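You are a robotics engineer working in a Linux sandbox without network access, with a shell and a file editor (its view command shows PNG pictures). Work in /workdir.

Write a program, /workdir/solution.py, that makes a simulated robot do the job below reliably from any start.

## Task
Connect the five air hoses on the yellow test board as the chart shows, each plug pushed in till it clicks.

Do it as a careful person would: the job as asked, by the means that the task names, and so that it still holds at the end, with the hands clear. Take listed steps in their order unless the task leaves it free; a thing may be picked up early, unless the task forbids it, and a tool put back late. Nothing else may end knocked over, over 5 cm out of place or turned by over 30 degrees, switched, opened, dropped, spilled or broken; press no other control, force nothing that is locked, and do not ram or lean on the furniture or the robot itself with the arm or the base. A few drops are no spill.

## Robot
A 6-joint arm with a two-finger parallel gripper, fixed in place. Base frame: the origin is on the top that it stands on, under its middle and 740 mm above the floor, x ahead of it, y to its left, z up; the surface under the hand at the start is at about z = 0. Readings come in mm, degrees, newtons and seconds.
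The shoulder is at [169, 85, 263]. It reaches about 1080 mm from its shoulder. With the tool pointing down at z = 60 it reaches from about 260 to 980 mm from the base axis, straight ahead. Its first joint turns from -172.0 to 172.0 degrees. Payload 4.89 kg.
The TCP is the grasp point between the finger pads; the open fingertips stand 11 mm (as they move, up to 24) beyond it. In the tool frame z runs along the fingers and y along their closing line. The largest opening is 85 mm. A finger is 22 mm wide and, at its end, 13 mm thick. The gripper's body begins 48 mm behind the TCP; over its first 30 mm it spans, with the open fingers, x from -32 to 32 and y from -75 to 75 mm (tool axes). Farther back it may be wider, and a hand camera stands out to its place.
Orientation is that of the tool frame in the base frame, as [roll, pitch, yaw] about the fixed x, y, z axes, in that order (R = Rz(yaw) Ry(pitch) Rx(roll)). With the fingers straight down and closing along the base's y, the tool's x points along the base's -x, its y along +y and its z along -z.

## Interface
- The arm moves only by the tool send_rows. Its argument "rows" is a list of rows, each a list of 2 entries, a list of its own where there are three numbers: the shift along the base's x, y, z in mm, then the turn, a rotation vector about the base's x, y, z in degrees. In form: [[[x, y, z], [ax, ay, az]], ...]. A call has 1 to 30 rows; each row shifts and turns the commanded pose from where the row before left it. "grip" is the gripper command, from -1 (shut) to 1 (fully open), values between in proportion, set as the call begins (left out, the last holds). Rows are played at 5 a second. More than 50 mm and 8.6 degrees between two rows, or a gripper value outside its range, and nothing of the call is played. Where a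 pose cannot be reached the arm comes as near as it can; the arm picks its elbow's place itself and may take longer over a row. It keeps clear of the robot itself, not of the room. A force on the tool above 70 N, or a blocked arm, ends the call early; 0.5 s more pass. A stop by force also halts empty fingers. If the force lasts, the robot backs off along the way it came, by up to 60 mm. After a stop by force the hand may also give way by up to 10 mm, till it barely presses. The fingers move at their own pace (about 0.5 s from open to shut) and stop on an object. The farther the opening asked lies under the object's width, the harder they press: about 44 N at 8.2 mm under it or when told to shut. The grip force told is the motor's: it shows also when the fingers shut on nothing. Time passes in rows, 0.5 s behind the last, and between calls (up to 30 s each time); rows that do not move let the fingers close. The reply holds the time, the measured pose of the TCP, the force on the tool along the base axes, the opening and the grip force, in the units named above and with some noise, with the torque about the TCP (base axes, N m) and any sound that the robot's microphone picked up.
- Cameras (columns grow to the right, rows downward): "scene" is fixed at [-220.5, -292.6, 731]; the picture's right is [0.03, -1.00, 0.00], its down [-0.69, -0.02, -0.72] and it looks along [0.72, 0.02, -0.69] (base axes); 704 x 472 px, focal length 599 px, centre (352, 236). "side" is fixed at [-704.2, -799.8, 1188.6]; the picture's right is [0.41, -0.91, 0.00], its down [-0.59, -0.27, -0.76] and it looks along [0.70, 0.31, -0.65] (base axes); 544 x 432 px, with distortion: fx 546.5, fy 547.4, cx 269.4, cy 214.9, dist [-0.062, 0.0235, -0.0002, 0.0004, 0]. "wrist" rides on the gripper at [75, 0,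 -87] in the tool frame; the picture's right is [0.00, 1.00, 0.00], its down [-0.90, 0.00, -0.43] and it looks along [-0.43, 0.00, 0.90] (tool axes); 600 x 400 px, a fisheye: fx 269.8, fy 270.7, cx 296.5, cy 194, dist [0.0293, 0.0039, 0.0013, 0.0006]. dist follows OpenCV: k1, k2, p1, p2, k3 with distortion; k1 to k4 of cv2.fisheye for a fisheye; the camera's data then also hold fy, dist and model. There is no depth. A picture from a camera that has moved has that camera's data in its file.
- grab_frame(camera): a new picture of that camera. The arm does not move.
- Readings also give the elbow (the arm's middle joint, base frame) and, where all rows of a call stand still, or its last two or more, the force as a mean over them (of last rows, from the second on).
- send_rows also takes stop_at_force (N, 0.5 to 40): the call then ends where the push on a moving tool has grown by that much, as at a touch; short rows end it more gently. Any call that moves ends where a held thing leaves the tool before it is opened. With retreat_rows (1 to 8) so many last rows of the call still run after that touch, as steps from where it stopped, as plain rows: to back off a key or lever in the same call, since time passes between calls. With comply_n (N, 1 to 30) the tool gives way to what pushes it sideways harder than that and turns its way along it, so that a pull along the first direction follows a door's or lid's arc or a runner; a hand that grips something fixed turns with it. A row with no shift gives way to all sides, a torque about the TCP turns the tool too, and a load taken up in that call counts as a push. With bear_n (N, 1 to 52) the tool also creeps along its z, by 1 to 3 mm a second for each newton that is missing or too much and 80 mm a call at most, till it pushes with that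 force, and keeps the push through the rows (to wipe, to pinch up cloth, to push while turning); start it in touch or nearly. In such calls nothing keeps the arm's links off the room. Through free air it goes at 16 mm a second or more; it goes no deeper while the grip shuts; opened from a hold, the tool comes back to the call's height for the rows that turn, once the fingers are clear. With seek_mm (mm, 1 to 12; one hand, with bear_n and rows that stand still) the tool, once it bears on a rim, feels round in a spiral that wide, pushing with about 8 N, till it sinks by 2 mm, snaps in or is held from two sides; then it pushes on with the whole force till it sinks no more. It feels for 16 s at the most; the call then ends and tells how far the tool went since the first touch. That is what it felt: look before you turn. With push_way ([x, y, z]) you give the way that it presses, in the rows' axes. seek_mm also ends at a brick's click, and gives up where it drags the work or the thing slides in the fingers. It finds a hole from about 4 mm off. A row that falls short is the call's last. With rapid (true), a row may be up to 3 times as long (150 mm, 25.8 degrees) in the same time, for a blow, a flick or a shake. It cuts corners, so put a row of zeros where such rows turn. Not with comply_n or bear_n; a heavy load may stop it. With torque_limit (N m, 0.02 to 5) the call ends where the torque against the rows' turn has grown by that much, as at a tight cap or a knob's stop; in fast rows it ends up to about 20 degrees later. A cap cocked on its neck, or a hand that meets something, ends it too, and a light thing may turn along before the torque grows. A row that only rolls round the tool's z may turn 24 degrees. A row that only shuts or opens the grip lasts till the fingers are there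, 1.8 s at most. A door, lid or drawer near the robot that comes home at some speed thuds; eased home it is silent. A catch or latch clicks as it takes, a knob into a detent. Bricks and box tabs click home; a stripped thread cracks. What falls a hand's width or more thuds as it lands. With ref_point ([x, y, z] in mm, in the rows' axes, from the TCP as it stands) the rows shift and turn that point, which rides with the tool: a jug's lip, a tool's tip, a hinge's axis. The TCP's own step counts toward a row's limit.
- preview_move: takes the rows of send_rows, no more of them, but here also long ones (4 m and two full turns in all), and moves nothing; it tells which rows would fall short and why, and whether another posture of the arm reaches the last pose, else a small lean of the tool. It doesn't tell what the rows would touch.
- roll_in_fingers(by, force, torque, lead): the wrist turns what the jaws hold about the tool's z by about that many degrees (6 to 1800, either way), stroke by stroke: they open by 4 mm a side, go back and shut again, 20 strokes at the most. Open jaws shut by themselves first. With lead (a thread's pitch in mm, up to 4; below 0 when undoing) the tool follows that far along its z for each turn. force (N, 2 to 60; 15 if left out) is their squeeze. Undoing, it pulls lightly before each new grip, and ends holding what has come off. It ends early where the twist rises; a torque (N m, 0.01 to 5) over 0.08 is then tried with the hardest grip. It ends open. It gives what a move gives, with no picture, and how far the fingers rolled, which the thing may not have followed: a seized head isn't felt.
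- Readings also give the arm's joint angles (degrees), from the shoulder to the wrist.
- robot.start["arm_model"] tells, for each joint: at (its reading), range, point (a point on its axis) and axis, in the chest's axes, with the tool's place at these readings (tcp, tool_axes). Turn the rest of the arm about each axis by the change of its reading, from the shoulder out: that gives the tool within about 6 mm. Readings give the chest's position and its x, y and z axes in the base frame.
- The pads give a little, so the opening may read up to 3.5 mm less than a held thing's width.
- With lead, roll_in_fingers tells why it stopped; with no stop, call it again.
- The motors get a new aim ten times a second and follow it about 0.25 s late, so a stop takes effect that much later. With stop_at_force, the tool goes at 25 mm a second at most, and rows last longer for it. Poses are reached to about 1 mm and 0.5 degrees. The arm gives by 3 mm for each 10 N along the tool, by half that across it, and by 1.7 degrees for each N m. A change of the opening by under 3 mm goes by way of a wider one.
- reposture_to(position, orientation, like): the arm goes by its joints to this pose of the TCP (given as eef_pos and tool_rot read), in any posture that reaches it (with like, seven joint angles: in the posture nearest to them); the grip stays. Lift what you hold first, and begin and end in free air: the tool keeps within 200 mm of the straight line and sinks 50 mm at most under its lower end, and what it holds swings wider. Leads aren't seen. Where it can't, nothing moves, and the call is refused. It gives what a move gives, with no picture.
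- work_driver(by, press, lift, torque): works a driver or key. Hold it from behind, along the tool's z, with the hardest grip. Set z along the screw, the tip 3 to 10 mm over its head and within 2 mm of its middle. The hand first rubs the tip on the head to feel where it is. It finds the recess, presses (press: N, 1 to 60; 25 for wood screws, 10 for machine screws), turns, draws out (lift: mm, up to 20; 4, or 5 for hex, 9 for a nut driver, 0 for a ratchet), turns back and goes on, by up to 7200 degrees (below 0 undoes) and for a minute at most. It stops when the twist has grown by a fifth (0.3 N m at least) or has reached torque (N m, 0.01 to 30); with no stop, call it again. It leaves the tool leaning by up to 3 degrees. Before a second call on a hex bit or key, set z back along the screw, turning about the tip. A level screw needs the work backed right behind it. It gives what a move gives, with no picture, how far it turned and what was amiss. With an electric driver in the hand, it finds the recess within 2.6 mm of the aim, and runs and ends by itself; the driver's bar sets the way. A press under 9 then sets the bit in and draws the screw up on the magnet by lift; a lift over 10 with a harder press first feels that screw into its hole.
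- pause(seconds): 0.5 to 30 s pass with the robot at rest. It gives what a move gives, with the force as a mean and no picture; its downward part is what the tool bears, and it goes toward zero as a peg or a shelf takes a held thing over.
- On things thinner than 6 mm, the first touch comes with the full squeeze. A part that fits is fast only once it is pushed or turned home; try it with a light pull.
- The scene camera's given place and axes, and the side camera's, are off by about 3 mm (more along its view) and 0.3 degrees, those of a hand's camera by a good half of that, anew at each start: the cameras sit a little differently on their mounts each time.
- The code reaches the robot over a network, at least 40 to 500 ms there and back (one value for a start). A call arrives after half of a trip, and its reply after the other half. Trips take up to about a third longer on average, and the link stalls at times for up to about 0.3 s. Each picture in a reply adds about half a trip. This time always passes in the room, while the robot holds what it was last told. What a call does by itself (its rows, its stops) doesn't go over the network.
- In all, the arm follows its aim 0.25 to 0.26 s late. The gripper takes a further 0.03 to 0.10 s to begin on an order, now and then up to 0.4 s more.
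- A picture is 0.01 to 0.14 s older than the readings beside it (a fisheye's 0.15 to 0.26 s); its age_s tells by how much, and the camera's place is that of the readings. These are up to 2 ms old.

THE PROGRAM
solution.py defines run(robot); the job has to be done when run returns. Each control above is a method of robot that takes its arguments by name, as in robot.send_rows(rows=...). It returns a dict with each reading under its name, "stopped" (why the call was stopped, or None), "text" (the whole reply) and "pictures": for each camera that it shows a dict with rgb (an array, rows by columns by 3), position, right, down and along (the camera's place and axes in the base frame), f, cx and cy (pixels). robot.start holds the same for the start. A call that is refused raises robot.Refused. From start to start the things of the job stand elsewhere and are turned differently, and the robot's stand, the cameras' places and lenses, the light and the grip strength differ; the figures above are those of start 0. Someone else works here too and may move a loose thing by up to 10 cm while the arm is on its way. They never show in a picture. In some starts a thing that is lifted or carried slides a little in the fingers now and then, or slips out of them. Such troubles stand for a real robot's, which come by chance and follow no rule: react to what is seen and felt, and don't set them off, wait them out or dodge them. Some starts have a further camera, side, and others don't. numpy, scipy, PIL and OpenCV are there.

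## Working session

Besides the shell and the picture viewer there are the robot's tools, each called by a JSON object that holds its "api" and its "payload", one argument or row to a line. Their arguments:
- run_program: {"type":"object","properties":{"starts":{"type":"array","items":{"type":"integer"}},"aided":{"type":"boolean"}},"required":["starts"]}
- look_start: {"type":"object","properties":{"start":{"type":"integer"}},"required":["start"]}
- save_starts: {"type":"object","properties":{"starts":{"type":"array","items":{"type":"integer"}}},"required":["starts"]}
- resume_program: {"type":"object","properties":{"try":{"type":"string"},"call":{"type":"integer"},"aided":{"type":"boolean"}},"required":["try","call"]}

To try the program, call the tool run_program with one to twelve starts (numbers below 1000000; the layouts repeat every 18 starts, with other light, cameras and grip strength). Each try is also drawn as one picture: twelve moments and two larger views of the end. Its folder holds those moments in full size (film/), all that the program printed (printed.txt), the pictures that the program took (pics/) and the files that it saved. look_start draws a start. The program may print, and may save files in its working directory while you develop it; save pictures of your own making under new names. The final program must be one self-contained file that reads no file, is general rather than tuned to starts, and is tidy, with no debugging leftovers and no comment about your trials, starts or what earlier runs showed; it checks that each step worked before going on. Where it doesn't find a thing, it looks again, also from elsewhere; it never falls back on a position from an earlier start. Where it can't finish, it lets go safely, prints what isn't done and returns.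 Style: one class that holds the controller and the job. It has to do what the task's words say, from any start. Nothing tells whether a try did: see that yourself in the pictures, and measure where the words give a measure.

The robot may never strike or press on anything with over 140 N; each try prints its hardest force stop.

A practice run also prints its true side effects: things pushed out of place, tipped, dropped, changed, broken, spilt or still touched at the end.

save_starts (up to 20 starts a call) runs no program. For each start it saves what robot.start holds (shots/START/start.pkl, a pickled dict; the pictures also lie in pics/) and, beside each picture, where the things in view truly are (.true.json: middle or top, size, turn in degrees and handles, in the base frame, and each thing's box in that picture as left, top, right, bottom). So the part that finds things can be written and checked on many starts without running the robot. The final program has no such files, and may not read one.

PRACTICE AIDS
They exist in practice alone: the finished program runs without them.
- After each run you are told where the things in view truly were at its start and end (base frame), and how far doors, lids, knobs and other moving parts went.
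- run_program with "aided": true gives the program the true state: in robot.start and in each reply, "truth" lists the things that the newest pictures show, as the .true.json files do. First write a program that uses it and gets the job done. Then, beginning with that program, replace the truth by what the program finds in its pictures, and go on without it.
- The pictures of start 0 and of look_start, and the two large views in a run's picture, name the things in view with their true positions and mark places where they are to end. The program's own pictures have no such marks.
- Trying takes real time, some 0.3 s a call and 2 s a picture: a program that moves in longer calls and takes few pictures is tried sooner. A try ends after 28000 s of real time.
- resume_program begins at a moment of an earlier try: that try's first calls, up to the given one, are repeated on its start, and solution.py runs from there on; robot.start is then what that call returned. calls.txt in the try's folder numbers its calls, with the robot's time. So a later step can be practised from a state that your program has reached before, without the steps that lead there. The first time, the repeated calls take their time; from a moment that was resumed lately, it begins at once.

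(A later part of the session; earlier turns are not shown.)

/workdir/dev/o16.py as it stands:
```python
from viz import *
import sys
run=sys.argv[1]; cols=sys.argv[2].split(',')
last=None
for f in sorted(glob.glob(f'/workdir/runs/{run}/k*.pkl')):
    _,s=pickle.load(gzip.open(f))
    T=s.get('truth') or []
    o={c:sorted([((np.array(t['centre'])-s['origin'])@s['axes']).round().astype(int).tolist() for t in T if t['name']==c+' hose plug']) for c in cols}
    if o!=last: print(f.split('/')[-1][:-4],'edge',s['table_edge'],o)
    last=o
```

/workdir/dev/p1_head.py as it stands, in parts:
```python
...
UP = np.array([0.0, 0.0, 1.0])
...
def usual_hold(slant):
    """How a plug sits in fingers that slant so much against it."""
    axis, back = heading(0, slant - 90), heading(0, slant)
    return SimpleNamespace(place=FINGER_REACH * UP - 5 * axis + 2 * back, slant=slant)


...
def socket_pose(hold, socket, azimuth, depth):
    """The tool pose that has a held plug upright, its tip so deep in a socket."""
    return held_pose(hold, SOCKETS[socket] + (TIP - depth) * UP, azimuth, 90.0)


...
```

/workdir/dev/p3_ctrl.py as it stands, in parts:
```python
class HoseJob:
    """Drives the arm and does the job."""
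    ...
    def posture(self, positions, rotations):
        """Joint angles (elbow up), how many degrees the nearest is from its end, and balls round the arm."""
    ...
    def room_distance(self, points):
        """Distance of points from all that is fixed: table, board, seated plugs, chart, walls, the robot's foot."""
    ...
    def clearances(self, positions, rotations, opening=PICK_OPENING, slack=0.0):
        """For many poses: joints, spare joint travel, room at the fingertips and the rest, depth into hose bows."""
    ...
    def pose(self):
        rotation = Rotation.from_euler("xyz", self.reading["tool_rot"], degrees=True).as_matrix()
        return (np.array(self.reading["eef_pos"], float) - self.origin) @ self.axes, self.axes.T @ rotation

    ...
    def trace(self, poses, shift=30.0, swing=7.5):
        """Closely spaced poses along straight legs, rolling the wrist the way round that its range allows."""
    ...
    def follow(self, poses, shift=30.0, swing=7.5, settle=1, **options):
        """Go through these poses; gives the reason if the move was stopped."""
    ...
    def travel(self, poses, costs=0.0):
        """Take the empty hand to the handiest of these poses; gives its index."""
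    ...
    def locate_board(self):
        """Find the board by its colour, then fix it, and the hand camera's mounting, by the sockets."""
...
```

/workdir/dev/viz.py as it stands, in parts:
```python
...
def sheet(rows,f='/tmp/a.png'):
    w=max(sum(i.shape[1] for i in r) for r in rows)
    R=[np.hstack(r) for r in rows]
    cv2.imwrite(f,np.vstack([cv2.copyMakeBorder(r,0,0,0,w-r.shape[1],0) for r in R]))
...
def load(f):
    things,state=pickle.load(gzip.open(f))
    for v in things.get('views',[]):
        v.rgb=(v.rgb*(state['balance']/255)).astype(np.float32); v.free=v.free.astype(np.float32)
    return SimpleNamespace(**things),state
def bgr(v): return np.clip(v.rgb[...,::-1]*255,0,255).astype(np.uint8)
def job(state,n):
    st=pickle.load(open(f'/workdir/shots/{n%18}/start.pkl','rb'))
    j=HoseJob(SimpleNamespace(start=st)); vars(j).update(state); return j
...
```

```bash
cd /workdir/dev; sed -n 400,790p p4_job.py; cat t_main.py build.sh ev.sh
```

```text
        return 0.0

    def aim_tip(self, socket, azimuth, extra_lean):
        """Correct the hold by touch; most of the tip's offset comes from the plug's turning in the fingers."""
        offset = self.feel_tip(socket, azimuth)
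        lean = 0.6 * np.degrees(offset / TIP_LEVER) + extra_lean
        for part in (1.0, 0.6, 0.3, 0.0):
            hold = corrected_hold(self.hold, offset, part * lean)
            position, rotation = socket_pose(hold, socket, azimuth, TIP - SEATED)
            if self.pose_costs([position], [rotation], tips=-6.0, body=3.0, opening=self.opening)[0][0] < np.inf:
                break
        self.note("lean", lean, part, hold.slant)
        self.hold = hold

    def rock_in(self, socket, azimuth):
        """Bear on a plug that has stuck half-way in, and rock it round its tip as far as there is room."""
        position, rotation = self.pose
        pivot = SOCKETS[socket] - 4 * UP
        sizes, phases = np.minimum(np.arange(1, 15) / 4, 1)[:, None], np.radians(45.0 * np.arange(14))[:, None]
        tilts = sizes * (5 * np.cos(phases) * heading(azimuth + 90) + 3 * np.sin(phases) * heading(azimuth))
        turns = Rotation.from_rotvec(tilts, degrees=True).as_matrix()
        room = self.pose_costs(pivot + turns @ (position - pivot), turns @ rotation, tips=-6.0, body=4.0,
                               opening=self.opening)[0] < np.inf
        steps = np.diff(np.pad(tilts * room[:, None], ((1, 2), (0, 0))), axis=0) @ self.axes.T
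        self.send([[[0, 0, 0], step.tolist()] for step in steps], bear_n=18, comply_n=2, push_way=[0, 0, -1],
                  ref_point=(self.axes @ (pivot - position)).tolist())
        self.note("MISHAP0", "rock", socket, int(room.sum()), self.depth_in(socket), self.heard.split(), str(self.reading["stopped"])[:50])

    def press_home(self, socket):
        """Push the held plug on down till the force rises."""
        position, rotation = self.pose
        stopped = self.follow([(position - (21 - self.depth_in(socket)) * UP, rotation)], 1.0, stop_at_force=15.0)
        self.note("press", bool(stopped), self.depth_in(socket), self.reading["force"], self.heard.split())

    def push_in(self, socket):
        """Push the held plug into the socket under it till it clicks, and let go of it."""
        azimuth = azimuth_of(self.pose[1][:, 0])
        for extra_lean in (0, -5, 10, -5):
            self.check_hold()
            self.aim_tip(socket, azimuth, extra_lean)
            self.move([socket_pose(self.hold, socket, azimuth, depth) for depth in (-10.0, -5.0)], 5.0, 3.0, settle=2)
            self.listen()
            stopped = self.follow([socket_pose(self.hold, socket, azimuth, 7.0)], 1.5, stop_at_force=4.0)
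            self.note("push", bool(stopped), self.depth_in(socket), (self.held_plug()[0] - SOCKETS[socket])[:2], self.reading["force"], self.heard.split())
            if stopped and self.depth_in(socket) < 6.5:
                self.rest(5, bear_n=16, seek_mm=3, push_way=[0, 0, -1])
                self.note("seek", self.reading["stopped"][17:50], self.depth_in(socket), (self.held_plug()[0] - SOCKETS[socket])[:2], self.heard.split())
            for _ in range(2):
                if "snap" not in self.heard and self.depth_in(socket) > 3:
                    self.rock_in(socket, azimuth)
            if self.depth_in(socket) > 3:
                self.press_home(socket)
            if "snap" in self.heard:
                self.seated[socket] = self.hold.colour
                return self.release()
            self.note("MISHAP0", "no click", socket)
            self.move([(self.pose[0] + 22 * UP, self.pose[1])], 5.0)
            self.move([socket_pose(self.hold, socket, azimuth, -18.0)], 5.0, settle=2)
        raise RuntimeError(f"the plug did not click into {socket}")

    def listen(self):
        """Begin to listen afresh; a plug that was heard to pop out calls for a check of all."""
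        self.doubt |= "pop" in self.heard
        if set(self.heard.split()) - {"snap"}: self.note("MISHAP0", "heard", self.heard.split())
        self.heard = ""

    # The job

    def seated_ends(self, colour):
        return [socket for socket in PLAN[colour] if socket in self.seated]

    def sockets_of(self, colour):
        """The two sockets of a hose, one that has its plug coming first."""
        return sorted(PLAN[colour], key=lambda socket: socket not in self.seated)

    def plug_first(self, views):
        """Carry the held hose to one of its sockets, set the free end down in front, and push the held plug in."""
        colour = self.hold.colour
        for plan in [plan for plan in self.plan_landings(views) if plan.cost < 220][:8]:
            spot = landing_spot(plan.socket, plan.bearing)
            self.note("landing", plan.cost, plan.socket, plan.bearing, plan.rest - plan.bearing)
            way = self.steer(self.hanging_stages(spot, plan.facing, (300.0, 245.0)) + self.landing_stages(plan))
            if way:
                self.hold.far_end = spot
                self.carry(way)
                self.film()
                self.expect_free_end(colour, plan.socket, plan.rest)
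                self.planned[colour] = (plan.socket, plan.bearing)
                return self.push_in(plan.socket)
        self.note("MISHAP0", "regrasp", [round(p.cost) for p in self.plan_landings(views)[:3]])
        self.shifted.append(colour)
        self.lay_down(views, [])

    def expect_free_end(self, colour, socket, bearing):
        self.landings[colour] = bearing
        self.bows[colour] = hose_bow(socket, landing_spot(socket, bearing) + 18 * UP, heading(bearing, 42))[:-3]

    def urgency(self, colour):
        """A hose that ends at the limit of the arm's reach should come early, while there is most room."""
        far_socket = self.origin + self.axes @ SOCKETS[PLAN[colour][1]]
        return max(np.linalg.norm((far_socket - self.arm.pivot)[:2]) - 770, 0) / 4

    def begin_hose(self):
        """Connect one end of the next hose, or first move a hose that is in the way of that."""
        views = self.survey()
        loose = [colour for colour in PLAN if not self.seated_ends(colour)]
        plugs = [plug for colour in loose for plug in find_plugs(views, colour)]
        for colour in loose:
            self.unseen[colour] = 0 if any(plug.colour == colour for plug in plugs) else self.unseen[colour] + 1
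        awaited = {colour for colour in loose if self.unseen[colour] < 6}
        ready = [colour for colour in loose if not set(COMES_AFTER[colour]) & awaited]
        sequels = {colour: self.first_sequel(colour) if colour in ready else {} for colour in loose}
        grasps = sorted((self.plan_grasp(plug, views, sequels[plug.colour]) for plug in plugs),
                        key=lambda grasp: grasp.cost - self.urgency(grasp.plug.colour))
        self.note("grasps", *[f"{g.plug.colour}{g.centre.round().astype(int).tolist()}={g.cost:.0f}{''.join(c[0] for c in g.touches)}" for g in grasps])
        grasps = [grasp for grasp in grasps if grasp.cost < np.inf]
        across = [colour for colour in loose if colour != "yellow" and length_on_board(views, colour) > 55]
        movable = [grasp for grasp in grasps if self.shifted.count(grasp.plug.colour) < 2]
        slipping = [grasp for grasp in movable if hangs_down(views, grasp.plug, self.table_edge)]
        if slipping:
            grasps = movable = slipping
        wanted = [grasp for grasp in grasps if grasp.plug.colour in ready and set(across) <= {grasp.plug.colour}]
        if not wanted:
            aside = [grasp for grasp in movable if grasp.plug.colour in across] or movable
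        else:
            aside = [grasp for grasp in movable if grasp.cost < wanted[0].cost - 12 and any(
                other.without.get(grasp.plug.colour, np.inf) < wanted[0].cost - 18 for other in wanted)]
        choices = aside or wanted or [grasp for grasp in grasps if grasp.plug.colour in ready]
        if not choices:
            raise RuntimeError("no plug can be taken")
        plug = choices[0].plug
        self.note("CHOSE", plug.colour, "aside" if aside else "", across)
        if not self.take(plug.colour, plug.centre, plug.angles[0], {} if aside else sequels[plug.colour]):
            self.refused.append(plug.centre)
            raise RuntimeError(f"the {plug.colour} plug could not be made out or reached")
        twins = [other.centre for other in plugs if other.colour == plug.colour and other is not plug]
        self.hold.far_end = twins[0] if len(twins) == 1 else plug.centre - 360 * heading(plug.angles[0])
        if aside:
            self.shifted.append(plug.colour)
            self.lay_down(views, [other.centre for other in plugs if other.colour != plug.colour])
        else:
            self.plug_first(views)

    def find_free_end(self, colour, socket):
        """Where the free plug of a hose with one end in this socket rests, or None; and the views that were taken."""
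        bearing = self.landings[colour]
        spot = landing_spot(socket, bearing)
        self.look_at(spot, [back * heading(bearing) + height * UP for height in (320, 370) for back in (0, -60, -120)],
                     bearing + np.array([0, 20, -20, 45, -45, 90, -90]))
        view = self.look()
        self.keep("landed", views=[view], colour=colour)
        mouths = np.array(list(SOCKETS.values())) - view.position
        places = [view.position + ray * (view.position[2] - 18) / -ray[2] for ray in body_rays(view, colour)
                  if np.linalg.norm(np.cross(mouths, ray), axis=1).min() > 14]
        places = [place for place in places if 200 < np.linalg.norm((place - SOCKETS[socket])[:2]) < 330
                  and np.linalg.norm(place - spot) < 330 and self.table_edge - 20 < place[1] < 100]
        if len(places) == 1:
            self.note("landed", places[0] - spot, bearing_of(socket, places[0]), np.linalg.norm((places[0] - SOCKETS[socket])[:2]))
            return places[0], [view]
        self.note("MISHAP0", "free end not at once", len(places))
        views = self.survey() + [view]
        places = [plug.centre for plug in find_plugs(views, colour)] + places
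        return min(places, key=lambda place: np.linalg.norm(place - spot), default=None), views

    def sweep(self, colour, place, costs):
        """Push the bow of a hose round its seated end with shut fingers, till its free plug rests in a better spot."""
        socket = self.sockets_of(colour)[0]
        foot, start = SOCKETS[socket] * (1, 1, 0), bearing_of(socket, place)
        reach = np.linalg.norm((place - foot)[:2])
        insets, leads, azimuths, tilts = spread((1, 3, 5), (48, 34), range(0, 360, 20), (0, 20, -20))
        rotations = tool_axes(azimuths, tilts)
        touches = self.bows[colour][-insets.astype(int)]
        radii, heights = np.linalg.norm((touches - foot)[:, :2], axis=1), np.maximum(touches[:, 2] - 32, 22)
        for goal in BEARINGS[np.argsort(costs + np.abs(BEARINGS - start) / 5)[:10]]:
            side, track = np.sign(goal - start), foot + reach * heading(np.linspace(start, goal, 9))
            if abs(goal - start) < 12 or track[:, 1].min() < min(self.table_edge + 45, place[1] - 1):
                continue
            first = bearing_of(socket, touches) - side * np.degrees(leads / radii)
            last = goal + side * (4 * self.tries[colour] - 6)
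            arc = [first + part * (last - first) for part in (0, 0, 0.25, 0.5, 0.75, 1, 0.8, 0.8)]
            path = [foot + radii[:, None] * heading(bearings) + np.outer(heights + lift, UP)
                    - FINGER_REACH * rotations[:, :, 2] for bearings, lift in zip(arc, (90, 0, 0, 0, 0, 0, 0, 90))]
            with self.ignoring(colour):
                total, joints = zip(*[self.pose_costs(positions, rotations, tips=5.0) for positions in path])
            total = np.max(total, 0) + 2.5 * insets - leads / 3 + np.abs(tilts) / 10 + crowding(azimuths, start + 180)
            total[np.ptp(np.array(joints)[:, :, 5], axis=0) > 90] = np.inf
            total += self.pose_costs(path[0], rotations)[0] / 4
            best = total.argmin()
            if total[best] < 60:
                self.note("MISHAP0", "sweep", colour, start, goal, total[best], insets[best], leads[best], azimuths[best], tilts[best])
                way = [(positions[best], rotations[best]) for positions in path]
                self.travel([(way[0][0] + 10 * UP, way[0][1])])
                self.set_opening(2.0)
                self.move(way[1:], 10.0)
                self.set_opening(PICK_OPENING)
                return self.expect_free_end(colour, socket, goal)
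        self.tries[colour] += 2
        raise RuntimeError(f"the {colour} hose can't be swept to a better spot")

    def replug(self, colour):
        """Pull the one seated plug of a hose out again, and begin that hose anew."""
        socket = self.sockets_of(colour)[0]
        self.note("MISHAP0", "replug", colour)
        self.botched.append(self.planned[colour])
        self.tries[colour] = 0
        self.grip_seated(socket)
        self.hold.far_end = landing_spot(socket, self.landings[colour])
        del self.seated[socket], self.bows[colour]
        self.listen()
        self.move([(self.pose[0] + 25 * UP, self.pose[1])], 3.0)
        self.heard = ""
        self.plug_first([])

    def finish_hose(self, colour):
        """Connect the free end of a hose; if it can't be had where it rests, move it or begin the hose anew."""
        first, second = self.sockets_of(colour)
        self.expect_free_end(colour, first, self.landings[colour])
        self.tries[colour] += 1
        place, views = self.find_free_end(colour, first)
        if place is None or self.tries[colour] > 6:
            return self.replug(colour)
        bearing = bearing_of(first, place)
        self.expect_free_end(colour, first, bearing)
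        costs = self.resting_costs(colour, views)
        with self.ignoring(colour):
            sequel = self.second_sequel(first, second)
        if not self.take(colour, place, bearing, sequel, costs.min() + 15 + 12 * self.tries[colour]):
            return self.sweep(colour, place, costs)
        stances = self.stances(self.hold, second, azimuth_of(SOCKETS[first] - SOCKETS[second]))
        way = self.steer(self.round_stages(SOCKETS[first], SOCKETS[second], 90.0) + [self.socket_stage(second, stances)])
        if not way:
            raise RuntimeError(f"no clear way to {second}")
        self.carry(way)
        self.push_in(second)
        self.bows[colour] = hose_bow(first, SOCKETS[second] + SEATED * UP, -UP)
        self.film()

    def inspect(self):
        """Look at the seated plugs; press again on those that stand high or don't show. Tells whether all were home."""
        slopes, distances, azimuths = spread((13, 21, 30), (195, 235), (270, 250, 290, 232, 308))
        views = []
        for target in ((-260, 59, 85), (-125, 35, 80), (-20, 0, 80), (60, 0, 80), (222, 59, 85)):
            self.look_at(target, heading(azimuths, -slopes) * distances[:, None], (270, 250, 290, 232, 308),
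                         slopes + distances / 10 + np.abs(azimuths - 270) / 10)
            views.append(self.look())
        self.keep("inspect", views=views)
        suspects = {}
        for socket, colour in self.seated.items():
            collar = SOCKETS[socket] + COLLAR * UP
            sights = [collar_rise(view, colour, SOCKETS[socket]) for view in views
                      if sample(view, view.free, collar) > 0.9 and np.linalg.norm(view.position - collar) < 290]
            rises = [rise for rise, score in sights if score > 0.5]
            self.note("inspect", socket, np.round(sights, 1))
            if not rises and self.pressed.count(socket) < 1 + self.doubt:
                suspects[socket] = 0.0
            elif rises and np.median(rises) > 0.9 + self.pressed.count(socket):
                suspects[socket] = np.median(rises)
        for socket, rise in suspects.items():
            self.note("MISHAP0", "press again", socket, rise)
            self.pressed.append(socket)
            self.grip_seated(socket, rise)
            self.press_home(socket)
            self.release()
        self.doubt = False
        return not suspects

    def put_down(self):
        """Put the held plug back on the table."""
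        colour = self.hold.colour
        if not self.seated_ends(colour):
            return self.lay_down([], [])
        socket = self.sockets_of(colour)[0]
        costs = self.resting_costs(colour, []) + np.abs(BEARINGS - self.landings[colour]) / 10
        swings = np.arange(-60.0, 61.0, 10.0)
        for bearing in BEARINGS[np.argsort(costs)[:12:2]]:
            spot = landing_spot(socket, bearing)
            way = self.steer(self.round_stages(SOCKETS[socket], spot, 42.0) + [
                (spot + height * UP, bearing + swings, 42.0, np.abs(swings) / 10) for height in (90, 55, 24)])
            if way:
                self.note("put down", bearing)
                self.carry(way)
                return self.expect_free_end(colour, socket, bearing)
        raise RuntimeError("no clear way back to the table")

    def let_go(self):
        """Open the fingers, and draw them back if they are down among things."""
        self.hold = None
        self.set_opening(PICK_OPENING)
        position, rotation = self.pose
        if position[2] < 100:
            self.move([(position - BACK_OFF * rotation[:, 2], rotation)], 12.0)

    def recover(self):
        """After a setback: put down what is still held, and let go."""
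        self.setbacks += 1
        self.bows = {colour: bow for colour, bow in self.bows.items() if self.seated_ends(colour)}
        self.rest(2)
        if self.hold and self.reading["opening"] > 9:
            centre = self.held_plug()[0]
            if centre[2] > 30 and all(np.linalg.norm(centre - SOCKETS[socket]) > 22 for socket in self.seated):
                self.attempt(self.put_down)
        self.attempt(self.let_go)

    def step(self):
        """Do the next piece of the job; tells whether all is done."""
        ends = {colour: len(self.seated_ends(colour)) for colour in PLAN}
        self.listen()
        if not self.calibrated:
            self.locate_board()
        if self.doubt or len(self.seated) == len(SOCKETS):
            return self.inspect() and len(self.seated) == len(SOCKETS)
        if 1 in ends.values():
            self.finish_hose(min(ends, key=lambda colour: ends[colour] != 1))
        else:
            self.begin_hose()
        return False

    def attempt(self, action):
        """Gives what an action gives, or None if it met with trouble."""
        try:
            return action()
        except (RuntimeError, ValueError, LookupError, self.robot.Refused) as trouble:
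            print(f"Setback: {trouble}")
            self.note("MISHAP" if isinstance(trouble, RuntimeError) else "MISHAP0", repr(trouble)[:120])
            if not isinstance(trouble, RuntimeError): import traceback; traceback.print_exc()
            self.film()
            return None

    def withdraw(self):
        """Take the hand up, clear of the board and the hoses."""
        self.look_at((0, -100, 0), [(x, -70, z) for z in (385, 430) for x in (0, 100, -100)], (270, 250, 290))

    def work(self):
        done = False
        for _ in range(MOST_STEPS):
            done = self.attempt(self.step)
            if done or self.setbacks == MOST_SETBACKS:
                break
            if done is None:
                self.recover()
        if self.hold:
            self.recover()
        if self.calibrated:
            self.attempt(self.withdraw)
        for colour, sockets in PLAN.items():
            for socket in sockets:
                if socket not in self.seated:
                    print(f"Not done: the {colour} hose is not plugged into {socket}.")
        if not done and len(self.seated) == len(SOCKETS):
            print("Not done: the last check that all plugs are home.")
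        self.note("SEATED", len(self.seated), done, "setbacks", self.setbacks)

    # DEV
    def film(self):
        self.robot.grab_frame(camera="scene")

    def keep(self, tag, **things):
        import pickle, gzip
        if "views" in things:
            things["views"] = [SimpleNamespace(**{**vars(v), "colours": {}, "rgb": np.round(v.rgb / self.balance * 255).astype(np.uint8), "free": v.free > 0.5}) for v in things["views"]]
        state = {k: v for k, v in vars(self).items() if k not in ("robot", "log")}
        state["reading"] = {k: v for k, v in self.reading.items() if k != "pictures"}
        pickle.dump((things, state), gzip.open(f"k{self.reading['time_s']:04.0f}_{tag}.pkl", "wb", 1))

    def tell(self, plug):
        if plug is None:
            return self.note("plug None")
        off = None
        if self.truth:
            T = [(np.array(t["centre"]) - self.origin) @ self.axes for t in self.truth if t["name"] == plug.colour + " hose plug"]
            H = [(np.array(c) - self.origin) @ self.axes for t in self.truth if t["name"] == plug.colour + " air hose" for c in t["corners"]]
            if T:
                q = min(T, key=lambda q: np.linalg.norm(q - plug.centre))
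                A = plug_axes(*plug.angles[:2], 0)
                off = (q - plug.centre) @ A - (2.5, 0, 0)
                if H:
                    d = unit(q - min(H, key=lambda h: np.linalg.norm(h - q))) @ A
                    off = np.r_[off, np.degrees(d[1:])]
        self.note(" plug", plug.centre.round(1), plug.angles.round(), np.array(plug.errors), plug.grow, plug.stub, "true off", None if off is None else off.round(1))

    def note(self, *things):
        line = f"[{self.reading['time_s']:.0f}] " + " ".join(str(np.round(np.asarray(t, float), 2).tolist() if isinstance(t, (np.ndarray, float, np.floating)) else t) for t in things)
        open("log.txt", "a").write(line + "\n")
        if things[0] in ("MISHAP", "MISHAP0", "SEATED"):
            print(line)


def run(robot):
    HoseJob(robot).work()
cd /workdir/dev; cat p1_head.py p2_vision.py p3_ctrl.py p4_job.py ${1:-t_main.py} > ../solution.py; python3 -m pyflakes ../solution.py 2>/dev/null; python3 -c "import ast;ast.parse(open('../solution.py').read())"
# ev.sh RUN FROM TO
awk -v a=$2 -v b=$3 '{t=substr($1,2,length($1)-2)+0} t>=a && t<=b' /workdir/runs/$1/log.txt | cut -c1-${4:-200}
```

```bash
cd /workdir; cut -c1-190 runs/021_start14/log.txt | grep -v "^\[[0-9]*\] *\(lean\|feel\|hold\|push\|press\) " | head -150
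```

```text
[25] calibration 30 0.1 [28.44, 480.36, -0.16] 90.0 [-1.42, 0.13, -2.09, 0.14, -0.06, -0.05]
[39] grasps orange[-117, -215, 7]=2 orange[256, -147, 7]=2 red[-240, -201, 7]=2 blue[-316, -155, 7]=2 yellow[74, -233, 7]=3 green[-320, -72, 7]=14y red[114, -65, 7]=64
[39] CHOSE red  []
[54]  plug [-239.4, -200.7, 7.4] [201.0, 1.0, 4.0] [0.14, 0.12, 0.11] 0.39 0.99 true off [-0.4, 0.1, -0.2, 0.6, -2.0]
[54] grasp 2.04 {}
[60] touch [-2.34, 0.24, -1.84]
[62] landing 8.03 valve 4 305.0 14.0
[62] steer 28.07 [195, 195, 195, 195, 195, 195, 195, 180, 165, 150, 135, 135, 125, 125, 125, 125, 125, 140, 155, 160] 16.2
[87]  plug [40.4, 1.2, 93.2] [160.0, 90.0, 0.0] [14.1] -0.9 0.86 true off [-0.4, 0.1, 0.7, 0.0, -0.0]
[104] seek  it sank and bears again, or is h 10.78 [-0.52, -0.68] ['snap']
[117] landed [-37.04, -51.49, 18.0] 305.87 278.09
[129]  plug [201.4, -223.9, 15.2] [290.0, 39.0, 8.0] [0.13, 0.12, 0.11] 0.47 1.0 true off [-0.6, -0.3, 0.2, -0.1, -0.4]
[129] grasp 0.47 {}
[136] steer 7.28 [295, 303, 302, 301, 300, 298, 297, 306, 310] 6.9
[145]  plug [171.1, 58.7, 99.6] [-50.0, 90.0, 0.0] [14.2] -1.54 0.82 true off [-0.1, 0.2, 0.5, 0.4, 4.2]
[171] seek  it sank and bears again, or is h 10.67 [-0.03, -1.77] ['snap']
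[188] grasps orange[-117, -215, 7]=2 orange[256, -147, 7]=2 blue[-317, -155, 7]=2 yellow[75, -234, 7]=6 green[-320, -72, 7]=21y blue[61, -198, 7]=50yo
[188] CHOSE orange aside ['orange']
[200] MISHAP0 not seen orange
[208] MISHAP0 not seen orange
[214] MISHAP0 not seen orange
[214] MISHAP RuntimeError('the orange plug could not be made out or reached')
[231] grasps orange[256, -147, 7]=2 blue[-316, -155, 7]=2 yellow[75, -233, 7]=6 green[15, 60, 55]=8 green[-319, -72, 7]=19y blue[61, -198, 7]=50yo
[231] CHOSE orange aside ['orange']
[248] MISHAP0 not seen orange
[259]  plug [254.6, -146.9, 7.6] [10.0, -1.0, 1.0] [0.12, 0.17, 0.12] 0.5 0.99 true off [-0.6, -1.0, -0.5, -1.1, -1.1]
[259] grasp 2.04 {}
[266] lane 2.71 [351.28, -88.46, 4.0] 190
[266] steer 28.32 [15, 15, 15, 15, 30, 60, 75, 90, 105, 120, 135, 165, 190, 190, 190, 190, 190, 190] 20.1
[304] grasps orange[-71, -163, 7]=2 blue[63, -233, 7]=2 blue[-310, -160, 7]=2 orange[306, -177, 7]=4 green[15, 60, 54]=8 green[-320, -72, 7]=20y
[304] CHOSE blue  []
[328]  plug [62.8, -233.0, 7.5] [350.0, -1.0, -6.0] [0.12, 0.13, 0.11] 0.1 0.97 true off [-0.6, -0.2, -0.4, 1.3, -1.2]
[328] grasp 2.04 {}
[335] landing 77.08 valve 5 325.0 41.75
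[335] steer 66.1 [0, 0, 0, 0, 0, 30, 60, 75, 90, 105, 120, 150, 160, 160, 175, 190, 220, 235, 250, 255] 30.19
[362]  plug [80.0, 0.2, 92.4] [-105.0, 90.0, 0.0] [13.7] -2.06 0.96 true off [-0.3, -0.2, 0.8, 0.0, -0.0]
[374] MISHAP0 heard ['thud,', 'thud']
[381] seek  it sank and bears again, or is h 10.36 [-0.48, -0.56] ['snap']
[395] landed [2.69, 18.28, 18.0] 370.53 270.41
[415]  plug [343.8, 49.9, 16.3] [355.0, 42.0, 31.0] [0.13, 0.16, 0.13] -0.11 1.0 true off [-1.0, -0.4, -0.3, 1.1, 1.0]
[415] grasp 14.27 {}
[422] steer 9.75 [332, 322, 313, 304, 294, 295, 296, 296, 295] 5.4
[429]  plug [273.8, 59.0, 98.5] [-65.0, 90.0, 0.0] [13.8] -0.47 0.7 true off [-0.1, 0.1, 1.8, 0.0, -0.0]
[452] seek  it sank and bears again, or is h 9.39 [-0.3, -1.57] []
[456] MISHAP0 rock LIFT DOWN 14 11.78 ['snap'] None
[474] grasps orange[-71, -163, 7]=2 green[-324, -81, 7]=3 orange[306, -177, 7]=4 green[16, 60, 54]=16or
[474] CHOSE orange aside ['green', 'orange']
[488] MISHAP0 not seen orange
[494] MISHAP0 not seen orange
[501] MISHAP0 not seen orange
[501] MISHAP RuntimeError('the orange plug could not be made out or reached')
[517] grasps green[-323, -81, 7]=3 orange[307, -177, 7]=4 orange[-71, -163, 7]=27
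[517] CHOSE green aside ['green']
[530]  plug [-321.8, -81.3, 8.4] [185.0, 2.0, -0.0] [0.11, 0.09, 0.11] 0.18 0.97 true off [-0.9, 1.1, -0.2, 1.3, -1.0]
[530] grasp 3.16 {}
[536] touch [-1.97, -0.25, -0.28]
[539] lane 2.38 [155.0, -95.0, 4.0] 180
[539] steer 22.67 [180, 195, 210, 210, 210, 225, 225, 210, 210, 210, 195, 180, 180, 180, 180, 180, 180, 180] 18.6
[575] grasps green[-275, -95, 7]=2 orange[306, -176, 7]=4 orange[-71, -163, 7]=27 green[103, -79, 7]=33
[575] CHOSE green aside []
[591]  plug [-274.3, -94.9, 8.6] [180.0, 4.0, 4.0] [0.12, 0.11, 0.13] 0.03 1.0 true off [-0.5, 0.7, -0.3, 0.2, -2.1]
[591] grasp 2.04 {}
[596] touch [-1.26, 0.2, -0.65]
[599] lane 2.38 [105.0, -95.0, 4.0] 180
[599] steer 11.94 [180, 180, 180, 180, 180, 180, 180, 180, 180, 180, 180, 180, 180, 180, 180, 180, 180, 180] 15.9
[633] grasps green[-327, -96, 7]=2 orange[307, -177, 7]=4 green[52, -85, 7]=27 orange[-71, -163, 7]=27
[633] CHOSE orange aside []
[658]  plug [304.7, -176.7, 7.4] [350.0, -2.0, -3.0] [0.11, 0.12, 0.11] 0.47 1.0 true off [-0.4, -0.5, -0.4, 0.8, -1.8]
[658] grasp 3.96 {}
[665] lane 2.21 [301.28, -88.46, 4.0] 190
[665] steer 22.34 [0, 0, 0, 15, 30, 60, 75, 90, 105, 120, 135, 165, 190, 190, 190, 190, 190, 190] 20.4
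[702] grasps orange[-122, -161, 7]=2 orange[253, -104, 7]=3 green[-329, -96, 7]=6 green[52, -85, 7]=27
[702] CHOSE green  []
[717]  plug [-326.4, -96.5, 9.4] [180.0, 6.0, 1.0] [0.11, 0.13, 0.11] 0.18 1.0 true off [-0.4, 0.1, -1.1, -0.0, -0.4]
[717] grasp 2.04 {}
[723] touch [-0.03, 0.84, 0.57]
[726] landing 32.3 valve 1 315.0 6.0
[726] steer 55.0 [180, 195, 210, 210, 210, 210, 210, 195, 180, 180, 165, 150, 135, 135, 135, 135, 135, 135, 150, 150] 16.5
[753]  plug [-80.6, 2.9, 92.6] [150.0, 90.0, 0.0] [13.9] -1.17 0.61 true off [-1.0, -0.1, 1.0, -0.5, -7.0]
[770] seek  it sank and bears again, or is h 9.54 [-0.8, -0.55] []
[772] MISHAP0 rock valve 1 11 11.36 ['snap'] None
[779] MISHAP RuntimeError('a move ended early (the arm fell short)')
[783] MISHAP RuntimeError('a move ended early (the arm fell short)')
[785] MISHAP RuntimeError('a move ended early (the arm fell short)')
[789] MISHAP RuntimeError('a move ended early (the arm fell short)')
[790] MISHAP RuntimeError('a move ended early (the arm fell short)')
[794] MISHAP RuntimeError('a move ended early (the arm fell short)')
[796] MISHAP RuntimeError('a move ended early (the arm fell short)')
[800] MISHAP RuntimeError('a move ended early (the arm fell short)')
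[802] MISHAP RuntimeError('a move ended early (the arm fell short)')
[806] MISHAP RuntimeError('a move ended early (the arm fell short)')
[808] MISHAP RuntimeError('a move ended early (the arm fell short)')
[812] MISHAP RuntimeError('a move ended early (the arm fell short)')
[813] MISHAP RuntimeError('a move ended early (the arm fell short)')
[817] MISHAP RuntimeError('a move ended early (the arm fell short)')
[819] MISHAP RuntimeError('a move ended early (the arm fell short)')
[823] MISHAP RuntimeError('a move ended early (the arm fell short)')
[825] MISHAP RuntimeError('a move ended early (the arm fell short)')
[829] MISHAP RuntimeError('a move ended early (the arm fell short)')
[831] MISHAP RuntimeError('a move ended early (the arm fell short)')
[835] MISHAP RuntimeError('a move ended early (the arm fell short)')
[836] MISHAP RuntimeError('a move ended early (the arm fell short)')
[838] MISHAP RuntimeError('a move ended early (the arm fell short)')
[838] SEATED 5 None setbacks 12
```

View /workdir/runs/021_start14/film.png

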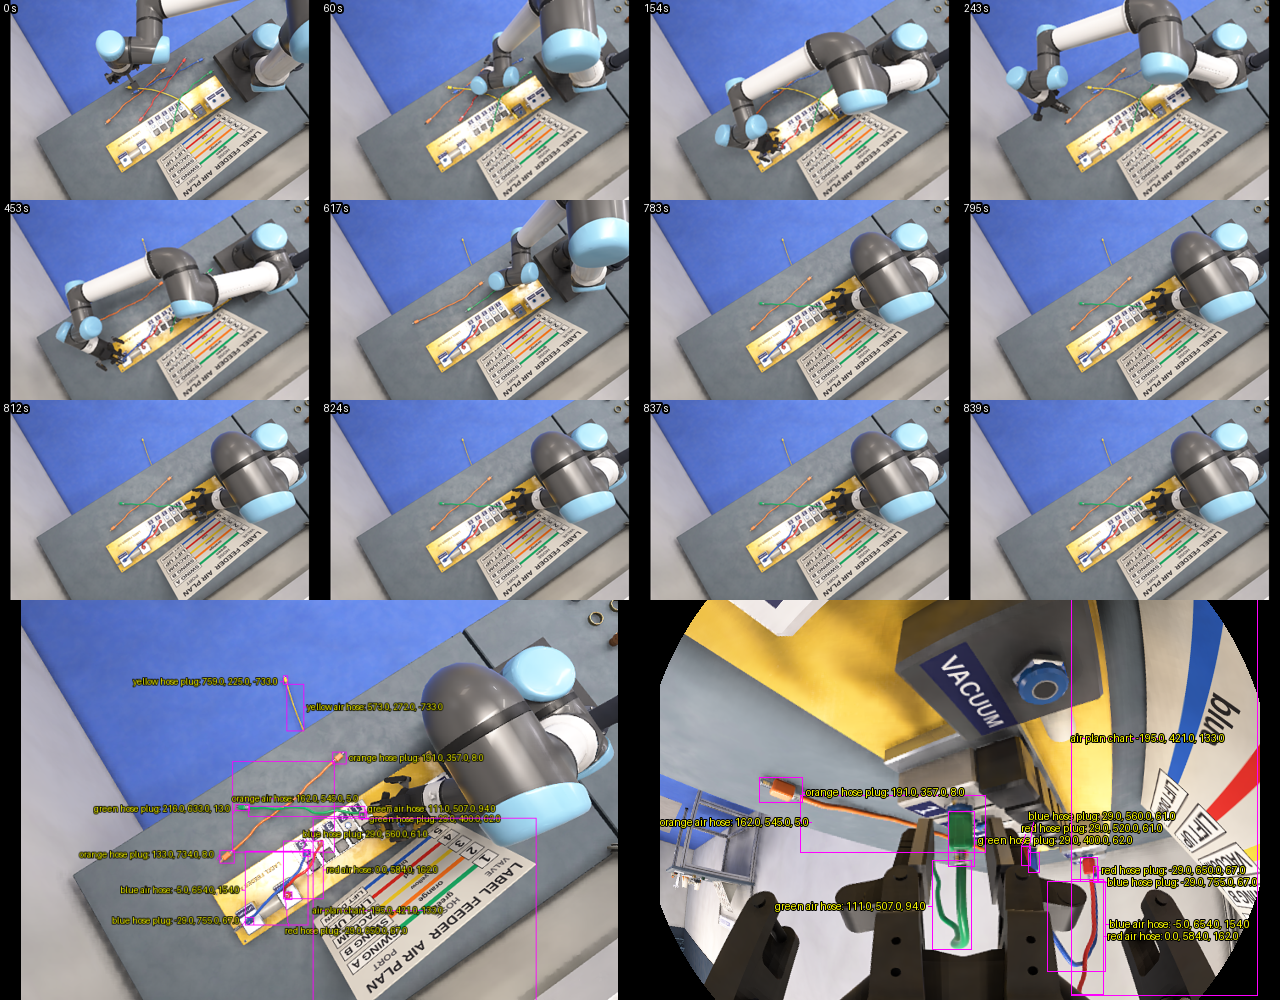

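```bash
cd /workdir/dev; python3 o16.py 021_start14 yellow,orange 2>&1 | head -60; grep -n "" ../runs/021_start14/calls.txt | awk -F'[ :]+' '1' | sed -n '1,3p'; grep -n " 77[0-9]\.\| 78[0-9]\." ../runs/021_start14/calls.txt | cut -c1-300; cat viz.py
```

```text
k0039_survey edge -276.0 {'yellow': [[-117, 72, 40], [75, -235, 8]], 'orange': [[-119, -217, 7], [257, -148, 7]]}
k0087_hold edge -276.0 {'yellow': [[-117, 72, 40], [76, -236, 8]], 'orange': [[-119, -217, 7], [257, -148, 7]]}
k0304_survey edge -276.0 {'yellow': [[-115, 29, 26], [-78, -340, -31]], 'orange': [[-73, -165, 8], [307, -178, 7]]}
k0362_hold edge -276.0 {'yellow': [[-255, -731, -733], [-171, -358, -733]], 'orange': [[-73, -165, 8], [307, -178, 7]]}
k0702_survey edge -276.0 {'yellow': [[-255, -731, -733], [-171, -358, -733]], 'orange': [[-123, -163, 8], [254, -105, 8]]}
1:1 1.5 s send_rows
2:2 4.2 s send_rows
3:3 4.6 s grab_frame
312:312 770.1 s send_rows
313:313 772.3 s send_rows
314:314 775.3 s send_rows
315:315 777.4 s send_rows
316:316 778.6 s send_rows
317:317 779.0 s grab_frame
318:318 780.3 s send_rows
319:319 781.8 s send_rows
320:320 783.0 s send_rows
321:321 783.3 s grab_frame
322:322 784.6 s send_rows
323:323 784.9 s grab_frame
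324:324 786.3 s send_rows
325:325 787.8 s send_rows
326:326 788.8 s send_rows
327:327 789.1 s grab_frame
import sys; sys.path.insert(0,'/workdir')
from solution import *
def crop(view,p,size=26,out=300,colour=None):
    """zoomed picture, colour map, with model outline"""
    scale=np.linalg.norm(p.centre-view.position)/view.focal[0]
    c=project(view,p.centre); r=size/scale
    g=np.stack(np.meshgrid(np.linspace(-r,r,out),np.linspace(-r,r,out)),-1)+c
    gf=g.astype(np.float32)
    im=np.clip(cv2.remap(view.rgb,gf,None,cv2.INTER_CUBIC)[...,::-1]*255,0,255).astype(np.uint8)
    m=cv2.remap(colour_map(view,p.colour),gf,None,cv2.INTER_NEAREST)
    mm=cv2.cvtColor((m*200).astype(np.uint8),cv2.COLOR_GRAY2BGR)
    b,s,me=plug_gaps(view,pixel_rays(view,g.reshape(-1,2)),np.r_[p.centre,p.angles])
    for a,col in ((b,(255,0,255)),(s,(255,255,0))):
        cs=cv2.findContours((a.reshape(out,out)<0).astype(np.uint8),cv2.RETR_LIST,cv2.CHAIN_APPROX_NONE)[0]
        cv2.drawContours(im,cs,-1,col,1); cv2.drawContours(mm,cs,-1,col,1)
    return im,mm
def sheet(rows,f='/tmp/a.png'):
    w=max(sum(i.shape[1] for i in r) for r in rows)
    R=[np.hstack(r) for r in rows]
    cv2.imwrite(f,np.vstack([cv2.copyMakeBorder(r,0,0,0,w-r.shape[1],0) for r in R]))
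import pickle,gzip,glob
def load(f):
    things,state=pickle.load(gzip.open(f))
    for v in things.get('views',[]):
        v.rgb=(v.rgb*(state['balance']/255)).astype(np.float32); v.free=v.free.astype(np.float32)
    return SimpleNamespace(**things),state
def bgr(v): return np.clip(v.rgb[...,::-1]*255,0,255).astype(np.uint8)
def job(state,n):
    st=pickle.load(open(f'/workdir/shots/{n%18}/start.pkl','rb'))
    j=HoseJob(SimpleNamespace(start=st)); vars(j).update(state); return j
np.set_printoptions(precision=2,suppress=True,linewidth=200)
```

```bash
cd /workdir/dev; ls ../runs/021_start14/ | tr '\n' ' '; cat > o17.py <<'E'
from viz import *
import sys
run=sys.argv[1]
fs=[f for t in sys.argv[2].split(',') for f in sorted(glob.glob(f'/workdir/runs/{run}/k{int(t):04d}*.pkl'))]
rows=[]
for f in fs:
    T,s=load(f)
    rows.append([cv2.resize(bgr(v),None,fx=float(sys.argv[3]) if len(sys.argv)>3 else .6,fy=float(sys.argv[3]) if len(sys.argv)>3 else .6) for v in T.views])
sheet(rows)
E
python3 o17.py 021_start14 39,231,304 0.7
```

```text
calls.txt film film.png k0039_survey.pkl k0054_take.pkl k0087_hold.pkl k0117_landed.pkl k0129_take.pkl k0145_hold.pkl k0188_survey.pkl k0200_lost.pkl k0208_lost.pkl k0214_lost.pkl k0231_survey.pkl k0248_lost.pkl k0259_take.pkl k0304_survey.pkl k0328_take.pkl k0362_hold.pkl k0395_landed.pkl k0415_take.pkl k0429_hold.pkl k0474_survey.pkl k0488_lost.pkl k0494_lost.pkl k0501_lost.pkl k0517_survey.pkl k0530_take.pkl k0575_survey.pkl k0591_take.pkl k0633_survey.pkl k0658_take.pkl k0702_survey.pkl k0717_take.pkl k0753_hold.pkl log.txt pics printed.txt solution.py 
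```

View /tmp/a.png

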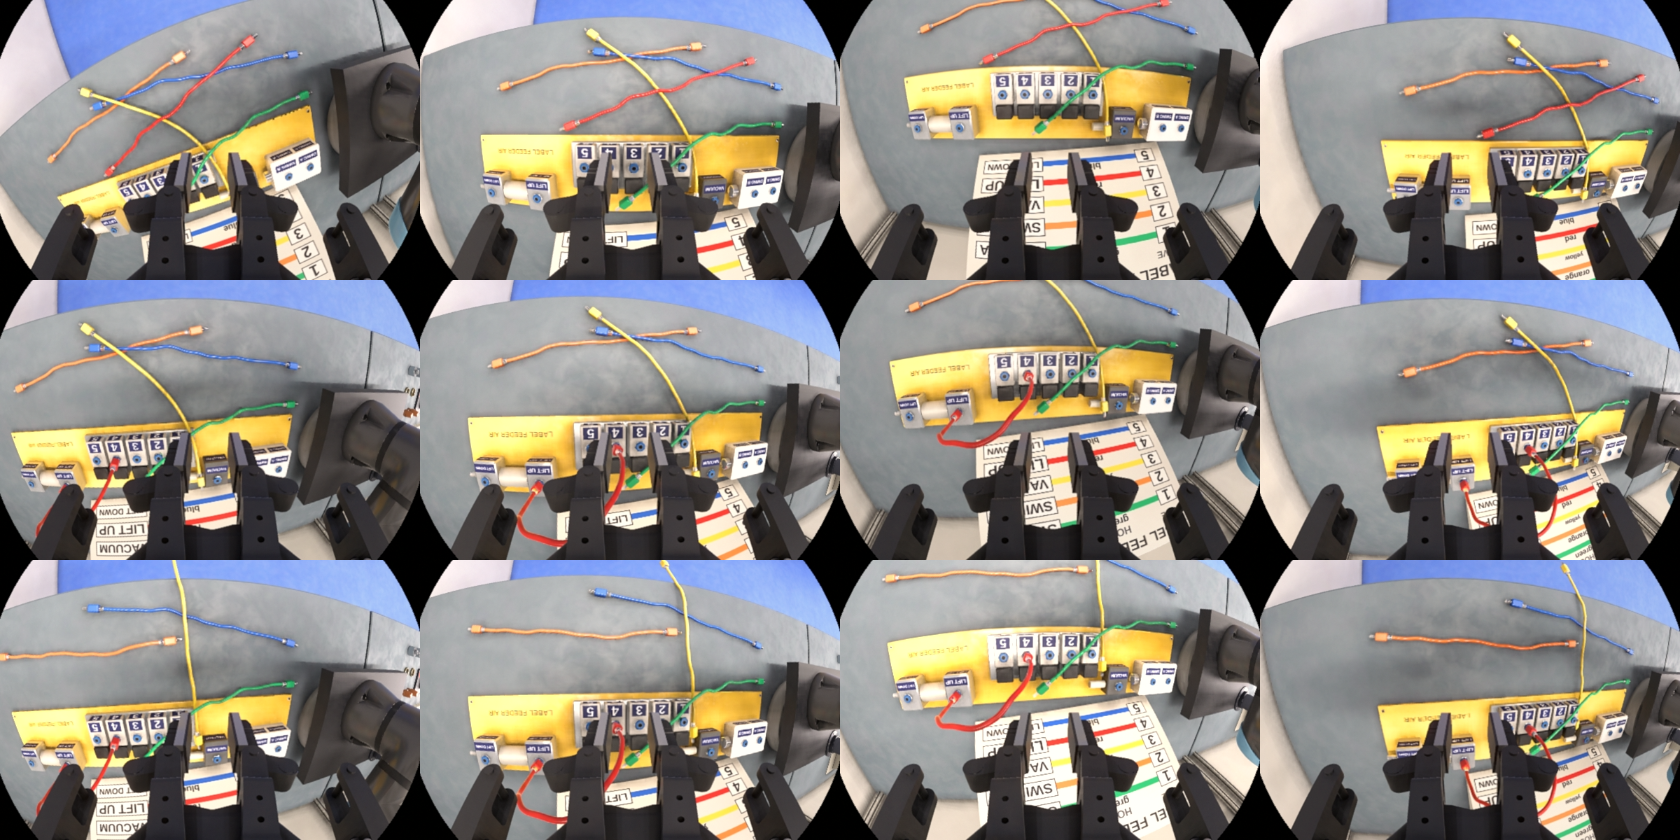

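```bash
cd /workdir/runs/021_start14; ls pics | tail -30 | tr '\n' ' '; tail -5 printed.txt; sed -n 305,340p calls.txt | tr '\n' ';'; cat pics/$(ls pics | grep json | tail -1)
```

```text
380_scene.json 380_scene.png 382_scene.json 382_scene.png 386_scene.json 386_scene.png 388_scene.json 388_scene.png 392_scene.json 392_scene.png 394_scene.json 394_scene.png 398_scene.json 398_scene.png 400_scene.json 400_scene.png 404_scene.json 404_scene.png 406_scene.json 406_scene.png 410_scene.json 410_scene.png 412_scene.json 412_scene.png 416_scene.json 416_scene.png 418_scene.json 418_scene.png 420_scene.json 420_scene.png Not done: the yellow hose is not plugged into VACUUM.
Not done: the green hose is not plugged into SWING A.
Not done: the orange hose is not plugged into valve 2.
Not done: the orange hose is not plugged into SWING B.
[838] SEATED 5 None setbacks 12
305 753.3 s grab_frame;306 753.8 s grab_frame;307 756.9 s send_rows;308 760.6 s send_rows;309 762.2 s send_rows;310 764.5 s send_rows;311 766.5 s send_rows;312 770.1 s send_rows;313 772.3 s send_rows;314 775.3 s send_rows;315 777.4 s send_rows;316 778.6 s send_rows;317 779.0 s grab_frame;318 780.3 s send_rows;319 781.8 s send_rows;320 783.0 s send_rows;321 783.3 s grab_frame;322 784.6 s send_rows;323 784.9 s grab_frame;324 786.3 s send_rows;325 787.8 s send_rows;326 788.8 s send_rows;327 789.1 s grab_frame;328 790.4 s send_rows;329 790.7 s grab_frame;330 792.0 s send_rows;331 793.5 s send_rows;332 794.5 s send_rows;333 794.8 s grab_frame;334 796.1 s send_rows;335 796.4 s grab_frame;336 797.8 s send_rows;337 799.2 s send_rows;338 800.2 s send_rows;339 800.6 s grab_frame;340 801.9 s send_rows;{"position": [-7.1, 550.7, 1066.9], "right": [-0.5428, -0.8399, 0.0], "down": [-0.8314, 0.5373, -0.1417], "along": [0.119, -0.0769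, -0.9899], "f": 497.8, "cx": 352.0, "cy": 236.0, "age_s": 0.03}
```

```bash
cd /workdir/dev; cat > /tmp/q.py <<'E'
import sys; sys.path.insert(0,'/workdir/dev')
from viz import *
T,s=load('/workdir/runs/021_start14/k0753_hold.pkl')
j=job(s,14)
print(j.arm, j.reading['joint angles'], j.reading['elbow'])
p,r=socket_pose(j.hold,'valve 1',150.,12.)
for b in (0,10,20,30,40,55):
    q=p-b*r[:,2]
    c=j.clearances(q[None],r[None])
    J,sp,ab,up=j.posture(q[None],r[None])
    print(b,q,c.joints,c.spare,c.tips,c.body)
print(ab[0]@j.axes.T+j.origin); print(up[0]@j.axes.T+j.origin)
print(j.room_distance(ab[0]))
d=cdist(ab[0],up[0]); print(d)
E
python3 /tmp/q.py
```

```text
namespace(pivot=array([ 60.,   0., 263.]), side=np.float64(134.04076), upper=np.float64(425.07036181984057), fore=np.float64(391.9922951655121), wrist=np.float64(100.04057000000005), tool=np.float64(242.00837), ranges=array([[-170.,  170.],
       [ -95.,  112.],
       [   2.,  164.],
       [ -66.,  273.],
       [-170.,  170.],
       [-175.,  175.]])) [88.0, 36.3, 0.0, 157.0, 231.6, 108.5, 21.9] [61.2, 251.4, 604.5]
0 [-95.64   9.03  76.66] [[ 86.97  45.94 155.84 240.32 107.6   20.78]] [8.16] [5.29] [12.31]
10 [-101.41   12.36   84.11] [[ 87.71  44.06 156.86 239.28 108.06  21.39]] [7.14] [11.56] [12.71]
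20 [-107.18   15.69   91.57] [[ 88.49  42.05 157.83 238.04 108.54  22.03]] [6.17] [18.26] [13.18]
30 [-112.95   19.02   99.02] [[ 89.3   39.88 158.77 236.6  109.04  22.7 ]] [5.23] [24.25] [13.73]
40 [-118.72   22.36  106.48] [[ 90.14  37.55 159.65 234.91 109.56  23.41]] [4.35] [30.45] [14.36]
55 [-127.38   27.36  117.66] [[ 91.48  33.69 160.87 231.88 110.37  24.54]] [3.13] [40.21] [15.48]
[[ -76.72  101.96  213.01]
 [ -77.54  133.76  237.26]
 [ -78.56  173.53  267.59]
 [ -14.04  135.4   237.26]
 [  49.46  137.04  237.26]
 [  50.35  156.78  313.15]
 [  51.24  176.51  389.03]
 [  52.58  206.12  502.85]
 [  46.92  235.54  616.67]
 [ -16.06  233.92  616.67]
 [ -66.04  232.63  616.67]
 [-101.03  231.72  616.67]]
[[-77.95  -3.56 263.  ]
 [-79.48  55.37 351.42]
 [-81.   114.3  439.83]
 [-82.52 173.23 528.25]]
[ 63.48  69.61  77.28  82.32  65.45  85.07 104.73 162.85 276.67 276.67 276.67 260.55]
[[116.77 146.07 227.2  323.25]
 [139.72 138.49 203.53 293.7 ]
 [177.15 144.87 182.16 260.69]
 [155.11 154.01 214.39 301.32]
 [191.48 190.59 242.01 321.56]
 [211.39 169.12 187.37 253.37]
 [254.95 182.15 154.72 193.1 ]
 [344.28 251.19 173.91 141.34]
 [444.8  344.67 249.66 168.68]
 [430.48 325.97 223.15 126.16]
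 [425.45 319.31 213.3  107.78]
 [425.41 319.26 213.21 107.62]]
```

```bash
cd /workdir/dev; cat > t_exp.py <<'E'


def run(robot):
    job = HoseJob(robot)
    job.locate_board()
    hold = usual_hold(42.0)
    p, r = socket_pose(hold, "valve 1", 150.0, -15.0)
    job.travel([(p + 60 * UP, r)])
    def preview(poses):
        positions, rotations = job.trace([job.pose] + list(poses), 12.0, 7.5)
        shifts = np.diff(positions, axis=0) @ job.axes.T
        turns = Rotation.from_matrix(rotations[1:] @ rotations[:-1].transpose(0, 2, 1)).as_rotvec(degrees=True)
        rows = [[s.tolist(), t.tolist()] for s, t in zip(shifts, turns @ job.axes.T)][:30]
        rep = robot.preview_move(rows=rows)
        room = job.clearances(positions[-1:], rotations[-1:])
        print(len(rows), room.joints.round(1), room.body.round(), {k: v for k, v in rep.items() if k not in ("pictures", "truth")})
    print(job.reading["text"])
    for slant in (42.0, 49.0, 56.0):
        p, r = socket_pose(usual_hold(slant), "valve 1", 150.0, 12.0)
        preview([(p, r)])
        preview([(p, r), (p - 55 * r[:, 2], r)])
    p, r = socket_pose(usual_hold(42), "valve 1", 150.0, -5.0)
    print(job.follow([(p, r)]))
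    print(job.follow([(p - 90 * r[:, 2], r)], 12.0), job.reading["text"])
    print(job.follow([(job.pose[0] + 50 * UP, r)], 12.0), job.reading["text"])
    print(job.follow([(job.pose[0] + (50, 0, 0), r)], 12.0), job.reading["text"])
E
sh build.sh t_exp.py
```

```text
(no output)
```

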